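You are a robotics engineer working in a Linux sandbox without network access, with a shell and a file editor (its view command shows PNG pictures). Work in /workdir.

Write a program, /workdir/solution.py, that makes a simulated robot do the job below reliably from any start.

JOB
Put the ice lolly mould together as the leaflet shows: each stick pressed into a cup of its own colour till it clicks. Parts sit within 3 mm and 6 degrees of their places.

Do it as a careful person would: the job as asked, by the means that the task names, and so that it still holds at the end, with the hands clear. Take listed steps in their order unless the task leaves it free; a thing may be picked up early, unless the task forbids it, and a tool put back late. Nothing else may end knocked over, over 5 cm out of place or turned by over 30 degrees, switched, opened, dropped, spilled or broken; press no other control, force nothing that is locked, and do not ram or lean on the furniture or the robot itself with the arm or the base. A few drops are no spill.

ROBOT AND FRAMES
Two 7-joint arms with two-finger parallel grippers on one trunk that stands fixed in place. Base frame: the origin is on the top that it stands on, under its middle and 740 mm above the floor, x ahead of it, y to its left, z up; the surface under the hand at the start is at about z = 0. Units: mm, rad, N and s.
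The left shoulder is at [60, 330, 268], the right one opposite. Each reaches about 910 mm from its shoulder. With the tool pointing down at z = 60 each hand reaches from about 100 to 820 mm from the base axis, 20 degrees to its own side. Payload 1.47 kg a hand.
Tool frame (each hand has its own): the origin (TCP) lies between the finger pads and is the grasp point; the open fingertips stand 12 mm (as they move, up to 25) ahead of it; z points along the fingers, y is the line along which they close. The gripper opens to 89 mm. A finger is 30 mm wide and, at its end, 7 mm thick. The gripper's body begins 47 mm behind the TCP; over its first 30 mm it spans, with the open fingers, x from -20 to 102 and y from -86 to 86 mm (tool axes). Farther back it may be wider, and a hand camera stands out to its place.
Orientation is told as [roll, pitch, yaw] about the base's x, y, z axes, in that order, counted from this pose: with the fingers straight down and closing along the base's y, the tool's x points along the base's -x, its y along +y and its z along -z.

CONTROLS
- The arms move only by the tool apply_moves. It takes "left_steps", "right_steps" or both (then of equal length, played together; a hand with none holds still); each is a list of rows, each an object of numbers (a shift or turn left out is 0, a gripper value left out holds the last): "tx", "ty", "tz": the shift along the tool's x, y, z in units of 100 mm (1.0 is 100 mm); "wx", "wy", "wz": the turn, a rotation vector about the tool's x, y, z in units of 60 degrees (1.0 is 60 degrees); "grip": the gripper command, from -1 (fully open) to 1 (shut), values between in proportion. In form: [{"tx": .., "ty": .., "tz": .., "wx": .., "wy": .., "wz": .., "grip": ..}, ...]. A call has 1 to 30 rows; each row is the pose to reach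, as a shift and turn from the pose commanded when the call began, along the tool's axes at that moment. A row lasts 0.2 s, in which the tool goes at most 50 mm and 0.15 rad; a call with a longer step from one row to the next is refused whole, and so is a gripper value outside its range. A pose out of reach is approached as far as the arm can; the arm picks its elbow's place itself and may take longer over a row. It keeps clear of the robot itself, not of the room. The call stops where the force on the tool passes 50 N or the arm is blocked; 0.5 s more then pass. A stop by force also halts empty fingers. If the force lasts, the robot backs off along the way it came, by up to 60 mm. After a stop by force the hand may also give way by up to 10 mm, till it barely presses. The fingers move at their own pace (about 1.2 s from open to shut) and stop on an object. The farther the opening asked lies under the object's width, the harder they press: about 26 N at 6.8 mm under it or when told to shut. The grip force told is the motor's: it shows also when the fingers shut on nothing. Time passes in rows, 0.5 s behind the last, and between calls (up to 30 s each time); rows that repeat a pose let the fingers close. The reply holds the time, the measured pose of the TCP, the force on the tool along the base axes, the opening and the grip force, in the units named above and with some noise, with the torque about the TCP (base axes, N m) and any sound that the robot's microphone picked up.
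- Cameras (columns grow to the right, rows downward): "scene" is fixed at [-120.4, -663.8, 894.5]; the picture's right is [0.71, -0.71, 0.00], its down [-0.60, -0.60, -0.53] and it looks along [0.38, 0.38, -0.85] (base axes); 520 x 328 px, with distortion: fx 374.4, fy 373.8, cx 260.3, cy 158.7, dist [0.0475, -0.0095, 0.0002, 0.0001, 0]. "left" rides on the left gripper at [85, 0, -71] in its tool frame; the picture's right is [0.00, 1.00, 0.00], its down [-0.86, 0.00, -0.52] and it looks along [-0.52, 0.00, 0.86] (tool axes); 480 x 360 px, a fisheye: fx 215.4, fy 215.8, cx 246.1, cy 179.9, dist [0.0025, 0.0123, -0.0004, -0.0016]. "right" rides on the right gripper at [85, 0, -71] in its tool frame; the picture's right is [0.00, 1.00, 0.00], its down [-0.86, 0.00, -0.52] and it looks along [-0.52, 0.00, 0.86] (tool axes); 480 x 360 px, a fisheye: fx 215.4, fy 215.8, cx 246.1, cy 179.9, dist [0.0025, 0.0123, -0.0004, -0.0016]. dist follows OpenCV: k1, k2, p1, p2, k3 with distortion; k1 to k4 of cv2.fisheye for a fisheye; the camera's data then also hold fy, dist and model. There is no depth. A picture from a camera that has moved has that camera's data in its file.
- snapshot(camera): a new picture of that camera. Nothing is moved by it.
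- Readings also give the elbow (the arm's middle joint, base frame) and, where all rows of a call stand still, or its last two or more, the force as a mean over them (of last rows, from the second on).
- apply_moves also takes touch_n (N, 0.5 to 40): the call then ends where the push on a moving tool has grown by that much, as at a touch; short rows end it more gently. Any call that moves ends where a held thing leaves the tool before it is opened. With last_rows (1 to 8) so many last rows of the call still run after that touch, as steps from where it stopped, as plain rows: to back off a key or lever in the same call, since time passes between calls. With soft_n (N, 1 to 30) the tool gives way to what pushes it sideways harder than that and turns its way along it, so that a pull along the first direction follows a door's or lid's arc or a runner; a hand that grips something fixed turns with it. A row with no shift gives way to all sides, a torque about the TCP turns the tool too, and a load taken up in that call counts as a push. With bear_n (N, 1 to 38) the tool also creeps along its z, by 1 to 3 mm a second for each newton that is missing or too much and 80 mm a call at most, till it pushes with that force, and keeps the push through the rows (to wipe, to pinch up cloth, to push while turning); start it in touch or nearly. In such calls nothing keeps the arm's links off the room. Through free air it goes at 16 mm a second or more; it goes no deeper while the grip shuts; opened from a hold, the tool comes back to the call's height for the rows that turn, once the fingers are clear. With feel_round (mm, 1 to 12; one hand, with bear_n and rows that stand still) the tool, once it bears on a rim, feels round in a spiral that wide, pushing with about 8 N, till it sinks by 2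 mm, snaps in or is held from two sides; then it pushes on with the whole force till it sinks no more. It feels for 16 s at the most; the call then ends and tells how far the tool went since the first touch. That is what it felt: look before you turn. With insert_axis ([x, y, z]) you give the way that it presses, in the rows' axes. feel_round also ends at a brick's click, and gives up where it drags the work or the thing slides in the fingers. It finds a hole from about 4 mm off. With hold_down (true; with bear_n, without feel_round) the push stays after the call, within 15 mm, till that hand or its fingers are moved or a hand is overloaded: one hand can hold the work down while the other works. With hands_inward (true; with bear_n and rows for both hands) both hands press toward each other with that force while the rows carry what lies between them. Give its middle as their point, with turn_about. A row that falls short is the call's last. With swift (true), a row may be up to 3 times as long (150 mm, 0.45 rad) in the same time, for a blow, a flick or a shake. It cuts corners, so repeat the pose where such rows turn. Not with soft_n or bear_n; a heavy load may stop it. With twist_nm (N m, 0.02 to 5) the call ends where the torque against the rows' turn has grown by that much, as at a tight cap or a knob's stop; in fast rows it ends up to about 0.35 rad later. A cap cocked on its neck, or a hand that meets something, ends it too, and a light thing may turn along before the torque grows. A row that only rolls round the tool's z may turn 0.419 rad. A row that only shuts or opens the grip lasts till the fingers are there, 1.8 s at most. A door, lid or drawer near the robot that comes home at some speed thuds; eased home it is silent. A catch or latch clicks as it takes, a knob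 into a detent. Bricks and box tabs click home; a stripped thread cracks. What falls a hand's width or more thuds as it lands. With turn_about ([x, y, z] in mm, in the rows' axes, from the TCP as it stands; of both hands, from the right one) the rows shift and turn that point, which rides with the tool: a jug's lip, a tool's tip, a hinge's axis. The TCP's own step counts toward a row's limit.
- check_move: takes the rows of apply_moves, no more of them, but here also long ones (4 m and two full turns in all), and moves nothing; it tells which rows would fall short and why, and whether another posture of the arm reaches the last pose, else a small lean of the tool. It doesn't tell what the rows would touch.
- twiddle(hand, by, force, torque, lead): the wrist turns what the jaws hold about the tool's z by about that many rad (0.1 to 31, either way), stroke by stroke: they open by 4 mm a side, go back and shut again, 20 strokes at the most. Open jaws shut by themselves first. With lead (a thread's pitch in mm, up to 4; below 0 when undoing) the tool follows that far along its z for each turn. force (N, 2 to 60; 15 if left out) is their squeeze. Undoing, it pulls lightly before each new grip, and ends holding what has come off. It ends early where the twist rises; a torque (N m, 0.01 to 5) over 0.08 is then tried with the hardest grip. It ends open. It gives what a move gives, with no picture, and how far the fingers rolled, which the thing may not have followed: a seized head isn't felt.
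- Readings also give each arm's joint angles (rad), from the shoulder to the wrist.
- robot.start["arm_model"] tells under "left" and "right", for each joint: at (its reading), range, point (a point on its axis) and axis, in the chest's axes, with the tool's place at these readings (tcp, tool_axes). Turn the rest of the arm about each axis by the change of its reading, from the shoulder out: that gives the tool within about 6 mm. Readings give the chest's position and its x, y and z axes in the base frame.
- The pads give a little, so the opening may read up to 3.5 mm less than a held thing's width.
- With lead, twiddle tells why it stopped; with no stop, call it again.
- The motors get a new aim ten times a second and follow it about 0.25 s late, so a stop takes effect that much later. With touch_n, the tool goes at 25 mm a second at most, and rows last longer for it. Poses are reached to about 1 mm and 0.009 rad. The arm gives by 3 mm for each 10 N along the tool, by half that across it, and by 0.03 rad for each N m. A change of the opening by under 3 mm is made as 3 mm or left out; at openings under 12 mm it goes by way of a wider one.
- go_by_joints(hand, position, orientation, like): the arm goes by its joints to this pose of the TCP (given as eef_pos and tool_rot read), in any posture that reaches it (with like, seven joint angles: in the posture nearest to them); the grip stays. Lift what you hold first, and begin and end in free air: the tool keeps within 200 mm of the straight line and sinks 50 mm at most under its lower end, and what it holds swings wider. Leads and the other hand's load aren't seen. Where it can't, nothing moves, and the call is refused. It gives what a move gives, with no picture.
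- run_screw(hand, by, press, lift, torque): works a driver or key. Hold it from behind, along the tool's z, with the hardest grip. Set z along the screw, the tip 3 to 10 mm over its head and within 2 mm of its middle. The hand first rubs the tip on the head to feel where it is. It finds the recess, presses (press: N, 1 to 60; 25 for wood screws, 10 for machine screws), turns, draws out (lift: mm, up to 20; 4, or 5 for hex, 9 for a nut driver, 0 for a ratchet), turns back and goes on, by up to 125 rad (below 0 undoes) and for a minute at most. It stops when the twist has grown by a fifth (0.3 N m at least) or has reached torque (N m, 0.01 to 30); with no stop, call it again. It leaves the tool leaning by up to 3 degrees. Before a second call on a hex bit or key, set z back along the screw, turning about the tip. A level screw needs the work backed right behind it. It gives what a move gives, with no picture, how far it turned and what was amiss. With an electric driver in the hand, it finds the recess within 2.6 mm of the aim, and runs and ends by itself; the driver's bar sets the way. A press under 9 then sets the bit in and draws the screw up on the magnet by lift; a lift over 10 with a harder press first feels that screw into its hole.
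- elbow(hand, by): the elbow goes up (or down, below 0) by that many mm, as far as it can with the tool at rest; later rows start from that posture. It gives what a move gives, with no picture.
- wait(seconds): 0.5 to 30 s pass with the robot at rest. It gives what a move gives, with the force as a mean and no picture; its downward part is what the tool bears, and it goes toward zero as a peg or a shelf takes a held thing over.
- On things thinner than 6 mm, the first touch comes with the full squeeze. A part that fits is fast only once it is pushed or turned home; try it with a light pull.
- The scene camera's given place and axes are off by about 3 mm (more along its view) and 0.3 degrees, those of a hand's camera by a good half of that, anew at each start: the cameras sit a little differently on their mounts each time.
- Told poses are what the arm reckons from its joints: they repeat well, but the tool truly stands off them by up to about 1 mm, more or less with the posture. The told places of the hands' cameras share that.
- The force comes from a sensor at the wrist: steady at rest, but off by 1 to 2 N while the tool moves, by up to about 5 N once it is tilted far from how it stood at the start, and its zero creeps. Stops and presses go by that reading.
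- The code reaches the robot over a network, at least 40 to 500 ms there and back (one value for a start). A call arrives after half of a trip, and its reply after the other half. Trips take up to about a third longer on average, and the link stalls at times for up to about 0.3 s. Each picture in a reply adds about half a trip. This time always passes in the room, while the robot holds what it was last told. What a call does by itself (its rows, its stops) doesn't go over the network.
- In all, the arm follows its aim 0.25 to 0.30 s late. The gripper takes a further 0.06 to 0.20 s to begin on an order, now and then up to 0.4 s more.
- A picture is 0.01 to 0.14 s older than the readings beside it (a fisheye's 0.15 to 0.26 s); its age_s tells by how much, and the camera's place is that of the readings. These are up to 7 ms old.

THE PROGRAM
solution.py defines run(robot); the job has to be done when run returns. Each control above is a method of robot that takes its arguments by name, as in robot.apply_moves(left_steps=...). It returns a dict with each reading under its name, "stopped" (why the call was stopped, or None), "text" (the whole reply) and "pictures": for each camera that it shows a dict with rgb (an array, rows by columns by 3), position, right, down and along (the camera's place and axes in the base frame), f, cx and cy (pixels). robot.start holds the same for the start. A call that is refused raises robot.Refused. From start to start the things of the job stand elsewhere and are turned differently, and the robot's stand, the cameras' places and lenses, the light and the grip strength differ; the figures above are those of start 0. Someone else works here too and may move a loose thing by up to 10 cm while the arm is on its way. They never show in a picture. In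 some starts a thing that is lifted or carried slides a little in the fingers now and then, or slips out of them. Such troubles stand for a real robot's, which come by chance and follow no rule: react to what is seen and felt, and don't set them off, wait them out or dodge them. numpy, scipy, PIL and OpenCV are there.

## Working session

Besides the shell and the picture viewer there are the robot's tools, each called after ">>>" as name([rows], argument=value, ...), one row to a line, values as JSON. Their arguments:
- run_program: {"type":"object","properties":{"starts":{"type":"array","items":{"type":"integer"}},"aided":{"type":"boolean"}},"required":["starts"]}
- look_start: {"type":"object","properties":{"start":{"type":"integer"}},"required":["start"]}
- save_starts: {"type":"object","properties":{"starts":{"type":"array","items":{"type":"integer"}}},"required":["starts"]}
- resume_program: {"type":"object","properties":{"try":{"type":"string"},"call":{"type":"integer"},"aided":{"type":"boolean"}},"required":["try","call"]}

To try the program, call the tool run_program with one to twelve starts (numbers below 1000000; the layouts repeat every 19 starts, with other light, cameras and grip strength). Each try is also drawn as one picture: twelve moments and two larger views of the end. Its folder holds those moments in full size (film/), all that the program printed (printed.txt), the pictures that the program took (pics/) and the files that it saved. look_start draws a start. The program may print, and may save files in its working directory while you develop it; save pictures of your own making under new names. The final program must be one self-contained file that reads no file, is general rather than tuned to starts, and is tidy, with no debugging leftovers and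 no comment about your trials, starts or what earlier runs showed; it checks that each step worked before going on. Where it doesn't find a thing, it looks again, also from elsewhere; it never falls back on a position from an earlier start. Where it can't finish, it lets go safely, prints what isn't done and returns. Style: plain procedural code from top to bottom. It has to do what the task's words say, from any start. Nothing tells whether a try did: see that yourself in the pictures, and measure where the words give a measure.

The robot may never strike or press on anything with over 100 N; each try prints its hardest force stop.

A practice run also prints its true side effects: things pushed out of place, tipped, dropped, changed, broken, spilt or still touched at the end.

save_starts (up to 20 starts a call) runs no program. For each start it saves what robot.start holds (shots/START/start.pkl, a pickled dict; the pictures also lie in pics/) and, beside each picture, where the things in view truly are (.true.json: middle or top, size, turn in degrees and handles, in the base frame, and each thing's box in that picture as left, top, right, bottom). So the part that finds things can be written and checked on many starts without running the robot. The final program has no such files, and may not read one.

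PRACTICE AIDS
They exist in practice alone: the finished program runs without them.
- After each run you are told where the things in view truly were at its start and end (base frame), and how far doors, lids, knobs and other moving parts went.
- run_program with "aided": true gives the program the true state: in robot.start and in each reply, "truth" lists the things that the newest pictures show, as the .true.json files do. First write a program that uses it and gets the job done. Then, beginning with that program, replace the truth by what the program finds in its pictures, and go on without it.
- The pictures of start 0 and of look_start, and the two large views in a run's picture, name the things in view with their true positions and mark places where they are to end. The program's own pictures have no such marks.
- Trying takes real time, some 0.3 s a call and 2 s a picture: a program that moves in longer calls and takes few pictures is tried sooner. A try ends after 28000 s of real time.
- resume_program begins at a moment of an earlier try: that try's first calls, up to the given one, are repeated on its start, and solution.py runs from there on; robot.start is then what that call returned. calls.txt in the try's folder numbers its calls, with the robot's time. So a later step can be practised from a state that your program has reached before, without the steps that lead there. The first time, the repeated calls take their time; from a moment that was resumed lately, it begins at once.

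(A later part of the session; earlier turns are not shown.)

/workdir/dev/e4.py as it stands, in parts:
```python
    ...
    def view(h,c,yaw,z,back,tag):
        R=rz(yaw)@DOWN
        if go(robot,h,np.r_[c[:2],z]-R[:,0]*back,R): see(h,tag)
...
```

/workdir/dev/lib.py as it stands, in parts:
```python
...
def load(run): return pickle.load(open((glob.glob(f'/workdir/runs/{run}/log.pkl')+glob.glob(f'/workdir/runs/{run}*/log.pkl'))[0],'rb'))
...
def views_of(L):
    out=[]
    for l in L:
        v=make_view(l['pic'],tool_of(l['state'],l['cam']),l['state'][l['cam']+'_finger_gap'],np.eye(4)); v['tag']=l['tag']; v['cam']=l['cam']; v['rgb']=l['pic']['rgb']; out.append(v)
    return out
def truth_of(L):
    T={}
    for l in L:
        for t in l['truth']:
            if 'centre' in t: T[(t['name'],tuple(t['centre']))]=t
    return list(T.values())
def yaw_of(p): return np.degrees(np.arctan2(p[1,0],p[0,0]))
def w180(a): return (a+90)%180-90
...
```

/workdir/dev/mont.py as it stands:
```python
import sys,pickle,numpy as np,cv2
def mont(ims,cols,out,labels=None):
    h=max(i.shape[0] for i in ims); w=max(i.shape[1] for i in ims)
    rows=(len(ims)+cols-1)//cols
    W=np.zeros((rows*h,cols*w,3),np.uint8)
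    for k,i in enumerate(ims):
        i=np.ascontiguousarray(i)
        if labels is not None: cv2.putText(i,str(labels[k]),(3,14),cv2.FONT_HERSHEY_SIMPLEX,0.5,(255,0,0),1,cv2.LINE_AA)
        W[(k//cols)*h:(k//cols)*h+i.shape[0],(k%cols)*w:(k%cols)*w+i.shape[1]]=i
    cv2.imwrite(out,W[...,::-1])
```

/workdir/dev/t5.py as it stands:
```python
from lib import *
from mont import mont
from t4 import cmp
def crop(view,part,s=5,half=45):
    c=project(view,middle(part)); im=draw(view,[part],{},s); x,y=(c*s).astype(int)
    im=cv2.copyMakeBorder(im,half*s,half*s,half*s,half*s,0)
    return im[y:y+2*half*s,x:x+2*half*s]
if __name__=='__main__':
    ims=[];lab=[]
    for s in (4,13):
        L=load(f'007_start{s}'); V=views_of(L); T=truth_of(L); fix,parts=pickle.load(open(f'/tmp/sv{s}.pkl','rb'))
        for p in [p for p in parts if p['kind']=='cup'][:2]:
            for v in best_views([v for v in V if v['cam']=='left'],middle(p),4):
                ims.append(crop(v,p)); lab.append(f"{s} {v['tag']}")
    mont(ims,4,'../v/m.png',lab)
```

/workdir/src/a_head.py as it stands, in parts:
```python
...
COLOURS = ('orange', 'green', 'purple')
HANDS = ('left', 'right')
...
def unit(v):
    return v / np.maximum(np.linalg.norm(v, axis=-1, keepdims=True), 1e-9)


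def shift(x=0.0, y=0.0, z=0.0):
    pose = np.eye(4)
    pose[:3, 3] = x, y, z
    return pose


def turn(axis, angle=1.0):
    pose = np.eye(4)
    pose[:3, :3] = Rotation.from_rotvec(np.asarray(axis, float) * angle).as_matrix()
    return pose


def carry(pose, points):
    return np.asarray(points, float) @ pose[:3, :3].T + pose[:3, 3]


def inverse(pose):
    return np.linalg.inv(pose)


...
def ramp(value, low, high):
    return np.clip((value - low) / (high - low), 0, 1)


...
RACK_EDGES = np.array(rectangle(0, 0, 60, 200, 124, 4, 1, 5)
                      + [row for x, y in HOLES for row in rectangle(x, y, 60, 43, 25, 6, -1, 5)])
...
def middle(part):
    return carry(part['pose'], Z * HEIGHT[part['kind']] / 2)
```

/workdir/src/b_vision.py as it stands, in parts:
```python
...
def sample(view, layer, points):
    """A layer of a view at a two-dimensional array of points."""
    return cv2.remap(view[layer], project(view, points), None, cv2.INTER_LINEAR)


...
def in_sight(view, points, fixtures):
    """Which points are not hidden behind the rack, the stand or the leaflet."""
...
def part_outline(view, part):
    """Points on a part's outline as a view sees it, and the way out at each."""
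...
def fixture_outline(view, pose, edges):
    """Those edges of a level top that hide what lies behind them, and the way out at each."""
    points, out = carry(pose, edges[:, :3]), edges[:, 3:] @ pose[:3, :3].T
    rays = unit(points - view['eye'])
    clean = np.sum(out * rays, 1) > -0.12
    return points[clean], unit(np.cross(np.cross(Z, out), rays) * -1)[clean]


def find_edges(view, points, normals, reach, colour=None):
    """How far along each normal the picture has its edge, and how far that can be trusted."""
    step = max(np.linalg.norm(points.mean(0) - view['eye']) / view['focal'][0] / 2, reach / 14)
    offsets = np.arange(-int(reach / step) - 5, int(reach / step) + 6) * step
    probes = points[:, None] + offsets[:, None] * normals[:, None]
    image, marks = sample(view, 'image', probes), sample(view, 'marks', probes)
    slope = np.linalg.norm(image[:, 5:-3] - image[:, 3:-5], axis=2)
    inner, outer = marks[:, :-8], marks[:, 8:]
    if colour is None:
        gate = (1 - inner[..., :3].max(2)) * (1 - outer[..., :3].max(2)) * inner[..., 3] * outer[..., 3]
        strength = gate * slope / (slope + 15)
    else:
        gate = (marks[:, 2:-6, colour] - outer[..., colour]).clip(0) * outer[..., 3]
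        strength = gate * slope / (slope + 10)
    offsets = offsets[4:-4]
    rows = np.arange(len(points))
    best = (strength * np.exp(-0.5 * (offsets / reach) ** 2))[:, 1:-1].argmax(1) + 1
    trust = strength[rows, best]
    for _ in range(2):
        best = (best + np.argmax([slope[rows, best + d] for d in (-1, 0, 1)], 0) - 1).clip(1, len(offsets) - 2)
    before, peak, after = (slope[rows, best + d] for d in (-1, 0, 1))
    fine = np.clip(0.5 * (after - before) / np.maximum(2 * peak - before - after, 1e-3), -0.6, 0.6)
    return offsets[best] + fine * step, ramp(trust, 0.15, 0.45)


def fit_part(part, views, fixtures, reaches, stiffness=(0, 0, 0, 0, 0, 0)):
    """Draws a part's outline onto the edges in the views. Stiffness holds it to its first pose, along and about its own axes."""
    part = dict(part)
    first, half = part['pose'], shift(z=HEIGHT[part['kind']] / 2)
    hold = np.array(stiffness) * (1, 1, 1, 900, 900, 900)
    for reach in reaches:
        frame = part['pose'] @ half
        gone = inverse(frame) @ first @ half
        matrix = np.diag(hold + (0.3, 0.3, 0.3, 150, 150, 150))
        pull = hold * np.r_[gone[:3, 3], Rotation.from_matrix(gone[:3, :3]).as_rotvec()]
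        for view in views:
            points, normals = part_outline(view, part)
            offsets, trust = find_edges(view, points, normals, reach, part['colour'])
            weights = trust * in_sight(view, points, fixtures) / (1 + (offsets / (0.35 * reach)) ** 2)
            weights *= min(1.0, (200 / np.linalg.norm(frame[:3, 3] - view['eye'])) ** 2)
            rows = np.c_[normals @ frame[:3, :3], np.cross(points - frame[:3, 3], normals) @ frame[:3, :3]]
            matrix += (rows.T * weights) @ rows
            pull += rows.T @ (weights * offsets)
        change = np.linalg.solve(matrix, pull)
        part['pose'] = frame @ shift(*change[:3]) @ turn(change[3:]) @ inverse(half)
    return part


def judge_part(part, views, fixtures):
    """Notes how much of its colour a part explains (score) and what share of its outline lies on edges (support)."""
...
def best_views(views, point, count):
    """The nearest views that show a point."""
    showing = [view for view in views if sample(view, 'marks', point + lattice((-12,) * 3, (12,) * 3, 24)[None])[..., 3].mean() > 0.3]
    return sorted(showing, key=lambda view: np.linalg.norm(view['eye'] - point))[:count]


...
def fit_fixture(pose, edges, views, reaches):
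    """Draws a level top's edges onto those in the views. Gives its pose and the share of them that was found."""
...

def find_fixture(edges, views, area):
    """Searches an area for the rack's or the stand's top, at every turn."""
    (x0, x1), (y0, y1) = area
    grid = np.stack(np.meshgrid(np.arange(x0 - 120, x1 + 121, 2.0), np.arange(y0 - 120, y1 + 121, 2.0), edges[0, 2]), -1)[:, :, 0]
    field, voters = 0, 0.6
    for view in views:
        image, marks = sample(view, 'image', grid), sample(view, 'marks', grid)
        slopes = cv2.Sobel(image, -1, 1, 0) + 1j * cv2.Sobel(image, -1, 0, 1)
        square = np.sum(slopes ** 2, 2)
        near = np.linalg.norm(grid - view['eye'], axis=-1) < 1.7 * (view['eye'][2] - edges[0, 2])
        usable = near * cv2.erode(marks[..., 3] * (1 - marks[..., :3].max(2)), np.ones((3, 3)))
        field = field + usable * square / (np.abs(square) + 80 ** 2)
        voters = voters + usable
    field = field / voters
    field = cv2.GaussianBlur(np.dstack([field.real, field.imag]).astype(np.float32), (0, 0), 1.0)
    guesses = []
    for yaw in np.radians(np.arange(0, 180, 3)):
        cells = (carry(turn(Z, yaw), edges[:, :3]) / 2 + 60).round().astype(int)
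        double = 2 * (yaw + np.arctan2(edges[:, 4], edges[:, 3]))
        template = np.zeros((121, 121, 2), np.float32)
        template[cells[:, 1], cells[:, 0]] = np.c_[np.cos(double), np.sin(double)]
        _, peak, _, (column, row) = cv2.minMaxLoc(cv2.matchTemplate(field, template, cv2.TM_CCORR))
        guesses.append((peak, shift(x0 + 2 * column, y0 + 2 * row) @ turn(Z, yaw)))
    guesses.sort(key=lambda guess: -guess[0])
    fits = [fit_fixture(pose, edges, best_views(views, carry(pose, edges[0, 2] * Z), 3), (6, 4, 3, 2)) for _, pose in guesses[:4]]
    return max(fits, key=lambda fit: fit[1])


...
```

View /workdir/v/m.png

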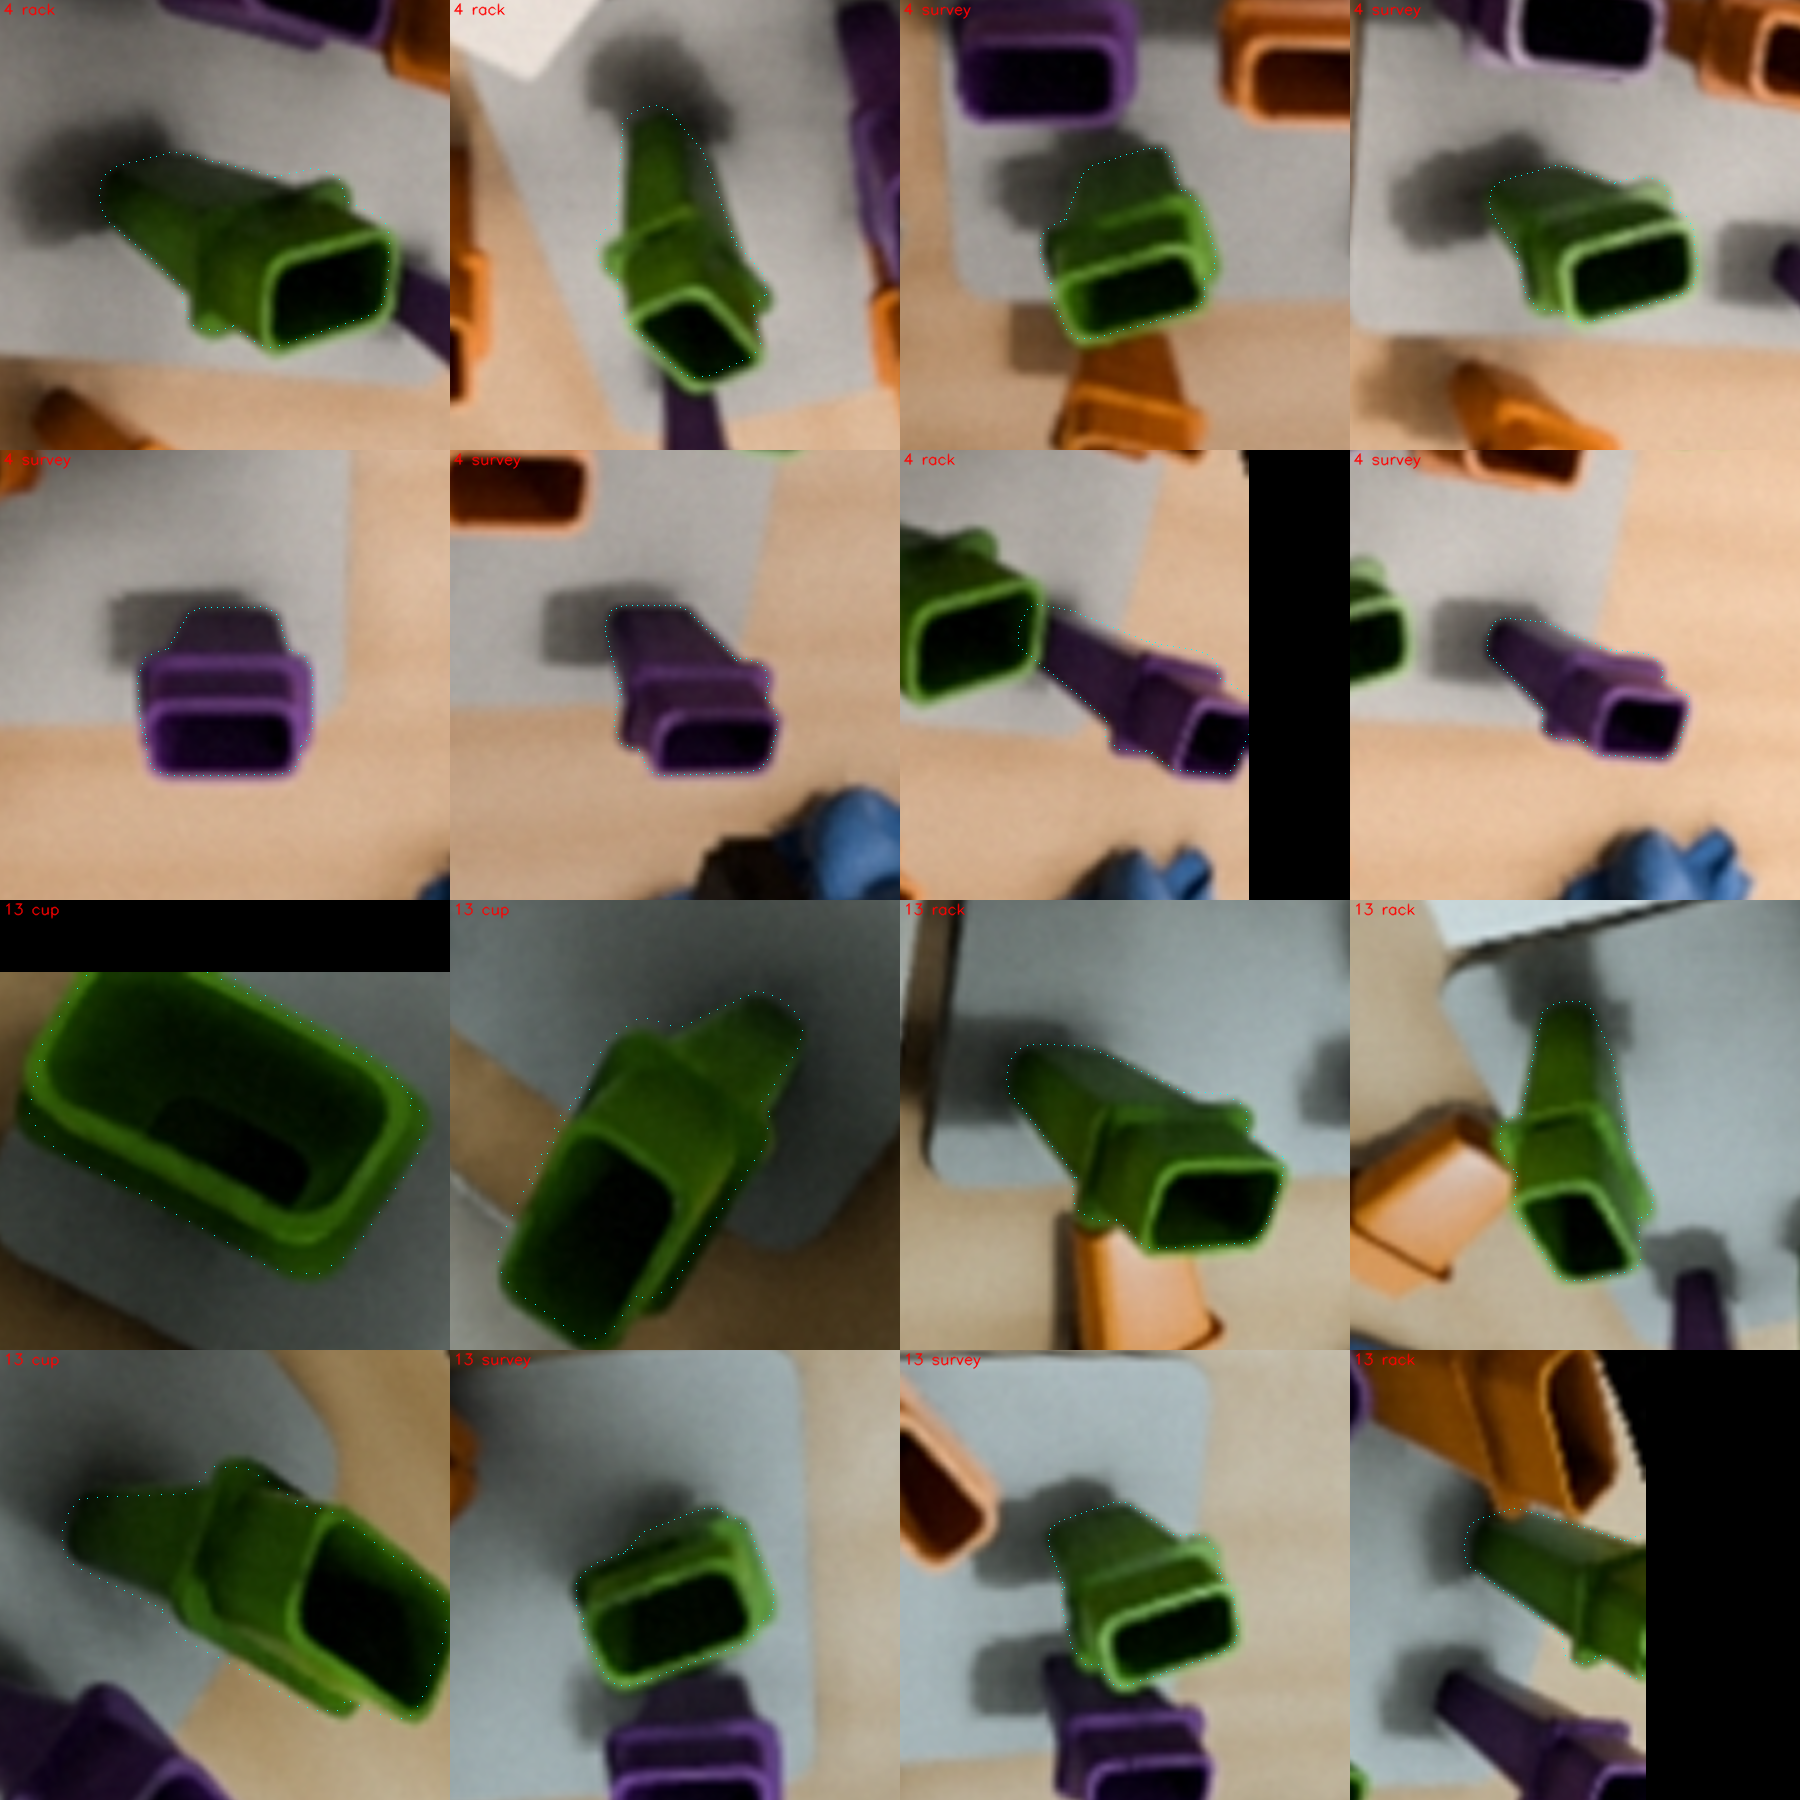

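```bash
cd /workdir/dev; python - <<'E'
import re
s=open('../src/b_vision.py').read()
a=s.index('def find_edges'); b=s.index('def fit_part')
new='''def find_edges(view, points, normals, reach, colour=None):
    """How far along each normal the picture has its edge, and how far that can be trusted."""
    step = max(np.linalg.norm(points.mean(0) - view['eye']) / view['focal'][0] / 2, reach / 14)
    offsets = np.arange(-int(reach / step) - 5, int(reach / step) + 6) * step
    probes = points[:, None] + offsets[:, None] * normals[:, None]
    image, marks = sample(view, 'image', probes), sample(view, 'marks', probes)
    slopes = image[:, 5:-3] - image[:, 3:-5]
    inner, outer = marks[:, :-8], marks[:, 8:]
    if colour is None:
        slope = np.linalg.norm(slopes, axis=2)
        strength = (1 - inner[..., :3].max(2)) * (1 - outer[..., :3].max(2)) * inner[..., 3] * slope / (slope + 15)
    else:
        own = marks[..., colour]
        strength = (own[:, 1:-7] + own[:, 2:-6] + own[:, 3:-5] - own[:, 5:-3] - own[:, 6:-2] - own[:, 7:-1]) / 3
    strength *= outer[..., 3]
    offsets = offsets[4:-4]
    rows = np.arange(len(points))
    best = (strength * np.exp(-0.5 * (offsets / reach) ** 2))[:, 1:-1].argmax(1) + 1
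    trust = strength[rows, best]
    if colour is not None:
        slope = np.sum(slopes * unit(image[rows, best + 7] - image[rows, best + 2])[:, None], 2)
    for _ in range(CLIMB):
        best = (best + np.argmax([slope[rows, best + d] for d in (-1, 0, 1)], 0) - 1).clip(1, len(offsets) - 2)
    before, peak, after = (slope[rows, best + d] for d in (-1, 0, 1))
    fine = np.clip(0.5 * (after - before) / np.maximum(2 * peak - before - after, 1e-3), -0.6, 0.6)
    return offsets[best] + fine * step, ramp(trust, 0.15, 0.45)


'''
open('../src/b_vision.py','w').write(s[:a]+new+s[b:])
E
cat > t6.py <<'E'
import lib
from lib import *
from t4 import cmp
D={}
for s in (2,4,5,8,9,12,13,16,17,18):
    L=load(f'007_start{s}'); D[s]=(views_of(L),truth_of(L),pickle.load(open(f'/tmp/sv{s}.pkl','rb')))
for climb in (0,1,2,3):
  lib.CLIMB=climb
  res={'cup':[],'stick':[]}
  for s,(V,T,(fix,parts)) in D.items():
    for p in parts:
        vs=best_views([v for v in V if v['tag']=='survey'],middle(p),3)
        q=judge_part(fit_part(p,vs,fix,(4,3,3,2,2,2)),vs,fix)
        name=COLOURS[p['colour']]+' lolly '+p['kind']; c=middle(q)
        t=min([t for t in T if t['name']==name],key=lambda t:np.linalg.norm(c-t['centre']))
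        res[p['kind']].append(np.r_[c-t['centre'],q['support'],p['colour']])
  for k,r in res.items():
    r=np.array(r); print(climb,k,r[:,:4].mean(0).round(2),r[:,:4].std(0).round(2),[r[r[:,4]==c,2].mean().round(1) for c in range(3)])
E
python t6.py
```

```text
0 cup [-0.19 -1.19 -4.02  0.83] [1.27 1.28 2.43 0.06] [np.float64(-4.5), np.float64(-4.1), np.float64(-3.5)]
0 stick [-1.52 -1.3   0.16  0.73] [1.59 1.04 2.47 0.1 ] [np.float64(-0.3), np.float64(0.1), np.float64(0.7)]
1 cup [-0.27 -1.18 -4.63  0.79] [1.22 1.26 2.4  0.05] [np.float64(-4.9), np.float64(-4.8), np.float64(-4.2)]
1 stick [-1.42 -1.28 -0.01  0.73] [1.62 1.02 2.37 0.1 ] [np.float64(-0.1), np.float64(-0.1), np.float64(0.2)]
2 cup [-0.31 -1.19 -4.7   0.77] [1.21 1.27 2.43 0.05] [np.float64(-4.9), np.float64(-4.9), np.float64(-4.4)]
2 stick [-1.36 -1.25 -0.01  0.72] [1.62 1.02 2.37 0.1 ] [np.float64(-0.1), np.float64(-0.1), np.float64(0.1)]
3 cup [-0.31 -1.18 -4.71  0.76] [1.21 1.27 2.43 0.05] [np.float64(-4.9), np.float64(-4.9), np.float64(-4.4)]
3 stick [-1.36 -1.25 -0.02  0.72] [1.62 1.02 2.36 0.1 ] [np.float64(-0.1), np.float64(-0.1), np.float64(0.1)]
```

```bash
cd /workdir/dev; python - <<'E'
s=open('../src/b_vision.py').read()
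s=s.replace('range(CLIMB)','range(2 if colour is None else CLIMB)')
a=s.index('def find_fixture')
new='''def fit_mount(pose, views):
    """How a camera truly sits on its hand, from views of the rack. Gives the correction and the rack's pose."""
    mount = np.zeros(6)
    doubt = np.array([2, 2, 2, 0.004, 0.004, 0.004, 100, 100, 1])
    for reach in (4, 3, 3, 2, 2, 2):
        matrix, pull = np.diag(9 / doubt ** 2), np.r_[-9 * mount / doubt[:6] ** 2, 0, 0, 0]
        for view in views:
            view = remount(view, shift(*mount[:3]) @ turn(mount[3:]))
            points, normals = fixture_outline(view, pose, RACK_EDGES)
            offsets, trust = find_edges(view, points, normals, reach)
            rays = points - view['eye']
            weights = trust / (1 + (offsets / (0.3 * reach)) ** 2) * (200 / np.linalg.norm(rays, axis=1)) ** 2
            rows = np.c_[-normals @ view['axes'], -np.cross(rays, normals) @ view['axes'],
                         normals[:, :2], np.cross(points - pose[:3, 3], normals)[:, 2]]
            matrix += (rows.T * weights) @ rows
            pull += rows.T @ (weights * offsets)
        change = np.linalg.solve(matrix, pull)
        mount += change[:6]
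        pose = shift(*change[6:8]) @ pose @ turn(Z, change[8])
    return shift(*mount[:3]) @ turn(mount[3:]), pose


def remount(view, mount):
    return dict(view, eye=view['eye'] + view['axes'] @ mount[:3, 3], axes=view['axes'] @ mount[:3, :3])


'''
open('../src/b_vision.py','w').write(s[:a]+new+s[a:])
E
cat > t7.py <<'E'
import lib
from lib import *
lib.CLIMB=0
out={}
for s in (2,4,5,8,9,12,13,16,17,18):
    L=load(f'007_start{s}'); V=views_of(L); T=truth_of(L); fix,parts=pickle.load(open(f'/tmp/sv{s}.pkl','rb'))
    tr=[t for t in T if 'rack' in t['name']][0]; M={}
    for h in HANDS:
        vs=[v for v in V if v['cam']==h and v['tag'] in('survey','rack') and np.linalg.norm(v['eye'][:2]-fix['rack'][:2,3])<260]
        m,p=fit_mount(fix['rack'],vs); M[h]=m
        print(s,h,len(vs),m[:3,3].round(1),np.degrees(Rotation.from_matrix(m[:3,:3]).as_rotvec()).round(2),'rack',(p[:2,3]-tr['centre'][:2]).round(1),'%.1f'%w180(yaw_of(p)-tr['yaw']),'sup %.2f'%fit_fixture(p,RACK_EDGES,[remount(v,m) for v in vs],(2,))[1])
    out[s]=M
pickle.dump(out,open('/tmp/mounts.pkl','wb'))
E
python t7.py
```

```text
2 left 5 [0.6 1.1 1.7] [-0.1   0.08 -0.02] rack [ 0.9 -0.4] -0.2 sup 0.91
2 right 3 [0.9 1.1 3.2] [-0.05 -0.03 -0.  ] rack [-0.4  0.3] -0.4 sup 0.87
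4 left 5 [ 0.2  1.  -5. ] [-0.03  0.06 -0.01] rack [ 1.2 -0. ] -0.0 sup 0.79
4 right 3 [ 2.  -0.9  2.1] [0.06 0.02 0.  ] rack [0.1 1.1] 0.1 sup 0.67
5 left 5 [ 1.9 -0.6 -1.5] [0.04 0.05 0.06] rack [-0.8 -0.6] -0.1 sup 0.90
5 right 3 [ 1.4 -0.1 -0.1] [-0.04  0.06  0.04] rack [-0.8 -0.1] -0.3 sup 0.91
8 left 5 [ 0.3  1.5 -0.8] [-0.09 -0.   -0.1 ] rack [0.4 0.9] 0.4 sup 0.91
8 right 3 [1.3 0.4 4.7] [-0.1  -0.02  0.03] rack [0.5 0.3] 0.5 sup 0.86
9 left 5 [ 0.7 -0.2 -0.2] [ 0.02 -0.   -0.03] rack [-0.1  0.1] 0.4 sup 0.87
9 right 3 [0.8 1.1 3.2] [-0.12 -0.05  0.05] rack [ 0.3 -0. ] 0.2 sup 0.91
12 left 4 [-1.5  0.7  0.8] [ 0.03 -0.    0.11] rack [-0.9 -1.4] 0.4 sup 0.91
12 right 4 [ 0.8  1.  -1.2] [-0.05  0.03  0.02] rack [-0.9 -0.5] 0.4 sup 0.80
13 left 5 [-0.8  1.2 -3.2] [ 0.01 -0.02  0.02] rack [-0.6 -0.3] -0.1 sup 0.92
13 right 4 [0.2 1.  4.5] [-0.13  0.    0.09] rack [-0.4 -0.1] 0.1 sup 0.91
16 left 5 [-0.3 -0.   1.1] [ 0.01 -0.04  0.06] rack [-0.2 -0.4] -0.6 sup 0.90
16 right 4 [1.3 0.  1. ] [-0.08 -0.03  0.08] rack [ 0.8 -0.1] -0.5 sup 0.87
17 left 5 [ 3.2  1.7 -1.1] [0.04 0.07 0.12] rack [-0.4  0.5] -0.2 sup 0.93
17 right 3 [ 0.4 -2.2  0.7] [0.02 0.03 0.08] rack [-0.7  1.1] -0.3 sup 0.93
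18 left 4 [-1.1  0.7  2.5] [0.02 0.08 0.04] rack [-0.8 -1.8] 0.2 sup 0.76
18 right 3 [-1.1 -0.2  3.3] [-0.04  0.04 -0.07] rack [0.3 0.4] 0.0 sup 0.86
```

```bash
cd /workdir/dev; cat > t8.py <<'E'
import lib
from lib import *
from mont import mont
from t5 import crop
lib.CLIMB=1
MM=pickle.load(open('/tmp/mounts.pkl','rb'))
D={}
for s in (2,4,5,8,9,12,13,16,17,18):
    L=load(f'007_start{s}'); D[s]=([remount(v,MM[s][v['cam']]) for v in views_of(L)],truth_of(L),pickle.load(open(f'/tmp/sv{s}.pkl','rb')))
for climb in (0,1):
  lib.CLIMB=climb
  res={'cup':[],'stick':[]}; pts={'cup':[],'stick':[]}; ims=[]
  for s,(V,T,(fix,parts)) in D.items():
    for p in parts:
        vs=best_views(V,middle(p),5)
        q=judge_part(fit_part(p,vs,fix,(5,4,3,3,2,2,2)),vs,fix)
        name=COLOURS[p['colour']]+' lolly '+p['kind']; c=middle(q)
        t=min([t for t in T if t['name']==name],key=lambda t:np.linalg.norm(c-t['centre']))
        res[p['kind']].append(np.r_[c-t['centre'],q['support'],p['colour']])
        q['pose']=shift(z=t['centre'][2]-c[2]-(0.5 if t['tilt']==0 else 0))@q['pose']
        if t['tilt']>30 and s in (2,5,12,16,17): ims.append(crop(vs[0],q,5,45))
        for v in vs[:3]:
            P,N=part_outline(v,q); o,tr=find_edges(v,P,N,2.5,q['colour']); ok=(tr>.8)&in_sight(v,P,fix)
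            pts[p['kind']].append(np.c_[carry(inverse(q['pose']),P),N@q['pose'][:3,:3],o][ok])
  for k,r in res.items():
    r=np.array(r); print(climb,k,r[:,:4].mean(0).round(2),r[:,:4].std(0).round(2),[float(r[r[:,4]==c,2].mean().round(1)) for c in range(3)])
    A=np.vstack(pts[k]); zs=(-1,.5,15,30,45,51.9,52.5,54.5,55.1,65,74.5,76) if k=='cup' else (-1,.5,5,20,43.9,44.5,49.9,50.5,52.5,53.1,60,66,72,80,84.5,86)
    for z0,z1 in zip(zs,zs[1:]):
        B=A[(A[:,2]>z0)&(A[:,2]<=z1)]
        print('   z',z0,z1,' '.join(f"{n}:{np.median(B[m,6]):5.2f}({m.sum():4d})" if m.sum()>8 else f'{n}:           ' for n,m in (('x',abs(B[:,3])>.8),('y',abs(B[:,4])>.8),('z',abs(B[:,5])>.7),('c',abs(B[:,3:6]).max(1)<.8))))
mont(ims[:16],4,'../v/m.png')
E
python t8.py
```

```text
0 cup [ 0.1  -0.53 -2.18  0.79] [0.8  0.85 1.63 0.06] [-3.2, -1.9, -1.6]
   z -1 0.5 x: 0.44( 474) y: 0.45(1248) z:-0.27( 151) c: 0.36( 427)
   z 0.5 15 x: 0.37( 491) y: 0.33( 519) z:            c: 0.38( 181)
   z 15 30 x: 0.36( 493) y: 0.29( 506) z:            c: 0.35( 187)
   z 30 45 x: 0.38( 330) y: 0.36( 349) z:            c: 0.27( 159)
   z 45 51.9 x: 0.52(  29) y: 0.27(  19) z:            c:           
   z 51.9 52.5 x: 0.26( 848) y: 0.26(1210) z:-0.24(  74) c: 0.40( 240)
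   z 52.5 54.5 x:-0.19(  86) y:-0.19(  68) z:            c: 0.18(  23)
   z 54.5 55.1 x:-0.15( 895) y:-0.15(1055) z: 0.14(  74) c: 0.25( 153)
   z 55.1 65 x: 0.27(  64) y: 0.12(  73) z:            c: 0.19(  19)
   z 65 74.5 x:-0.19( 243) y:-0.24( 256) z:            c:-0.41(  76)
   z 74.5 76 x:-0.42( 714) y:-0.43(1363) z:-0.38( 776) c:-0.39( 927)
0 stick [-0.21  0.12 -0.83  0.73] [0.54 0.56 1.32 0.09] [-1.1, -0.9, -0.4]
   z -1 0.5 x:-0.54(  38) y:-0.25(  19) z:-0.23( 296) c:-0.01(  50)
   z 0.5 5 x: 0.62( 288) y:-0.18(  34) z:            c: 0.31(  19)
   z 5 20 x: 1.06(1014) y: 0.04( 120) z:            c: 0.82(  68)
   z 20 43.9 x: 0.85(1311) y: 0.17(  89) z:            c: 0.82(  67)
   z 43.9 44.5 x: 0.03(  14) y:            z: 0.18( 624) c: 0.19(  97)
   z 44.5 49.9 x:-0.18(  95) y:-0.28(  15) z:            c: 0.18(  56)
   z 49.9 50.5 x: 0.15(1087) y: 0.22(1117) z:-0.18( 743) c:-0.10( 593)
   z 50.5 52.5 x:-0.17( 136) y:-0.01(  45) z:            c:-0.23(  15)
   z 52.5 53.1 x: 0.13( 992) y:-0.05(1491) z: 0.18( 742) c:-0.04( 453)
   z 53.1 60 x: 0.67(  37) y:-0.41(   9) z:            c:           
   z 60 66 x: 1.43( 152) y:-0.18(  33) z:            c:           
   z 66 72 x: 1.14( 396) y: 0.17(  92) z: 1.55(  12) c: 1.49(  45)
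   z 72 80 x: 1.24( 446) y:-0.00( 157) z:            c: 0.30(  51)
   z 80 84.5 x: 1.06( 275) y:-0.16(  96) z:            c: 0.18(  37)
   z 84.5 86 x:-0.20( 191) y:-0.67( 478) z:-0.20( 618) c:-0.64( 375)
1 cup [ 0.01 -0.49 -2.64  0.76] [0.79 0.9  1.65 0.06] [-3.5, -2.4, -2.2]
   z -1 0.5 x: 0.63( 477) y: 0.80(1211) z:-0.11( 152) c: 0.57( 415)
   z 0.5 15 x: 0.49( 494) y: 0.36( 523) z:            c: 0.63( 170)
   z 15 30 x: 0.47( 503) y: 0.34( 496) z:            c: 0.35( 170)
   z 30 45 x: 0.48( 330) y: 0.34( 358) z:            c: 0.29( 150)
   z 45 51.9 x: 0.26(  29) y: 0.37(  23) z:            c:           
   z 51.9 52.5 x: 0.21( 867) y: 0.07(1176) z:-0.11(  72) c: 0.51( 250)
   z 52.5 54.5 x:-0.10(  76) y:-0.19(  68) z:            c: 0.15(  26)
   z 54.5 55.1 x:-0.16( 883) y:-0.18(1107) z: 0.12(  70) c: 0.22( 146)
   z 55.1 65 x: 0.08(  64) y: 0.02(  68) z:            c: 0.07(  19)
   z 65 74.5 x:-0.21( 247) y:-0.30( 253) z:            c:-0.40(  86)
   z 74.5 76 x:-1.08( 719) y:-1.01(1357) z:-0.78( 735) c:-1.02( 936)
1 stick [-0.17  0.14 -0.94  0.75] [0.56 0.5  1.12 0.09] [-1.0, -1.1, -0.6]
   z -1 0.5 x:-0.53(  37) y:-0.18(  20) z:-0.39( 289) c:-0.48(  51)
   z 0.5 5 x: 0.52( 297) y:-0.17(  39) z:            c: 0.61(  20)
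   z 5 20 x: 1.03(1030) y:-0.03( 118) z:            c: 1.01(  69)
   z 20 43.9 x: 0.71(1308) y: 0.04(  87) z:            c: 0.82(  68)
   z 43.9 44.5 x:-0.13(  12) y:            z:-0.11( 639) c: 0.28( 101)
   z 44.5 49.9 x:-0.21( 100) y:-0.45(  13) z:            c:-0.09(  59)
   z 49.9 50.5 x: 0.03(1065) y: 0.15(1111) z:-0.10( 766) c:-0.15( 599)
   z 50.5 52.5 x:-0.12( 130) y:-0.10(  44) z:            c:-0.30(  13)
   z 52.5 53.1 x:-0.02( 996) y:-0.13(1477) z: 0.10( 745) c:-0.21( 462)
   z 53.1 60 x: 0.39(  37) y:-0.23(  11) z:            c:           
   z 60 66 x: 1.18( 150) y:-0.18(  31) z:            c:           
   z 66 72 x: 1.00( 392) y: 0.01(  94) z:            c: 1.54(  48)
   z 72 80 x: 1.13( 442) y:-0.07( 159) z:            c: 0.28(  50)
   z 80 84.5 x: 0.95( 277) y:-0.09( 102) z:            c: 0.20(  40)
   z 84.5 86 x:-0.32( 187) y:-0.75( 471) z:-0.26( 616) c:-0.70( 368)
```

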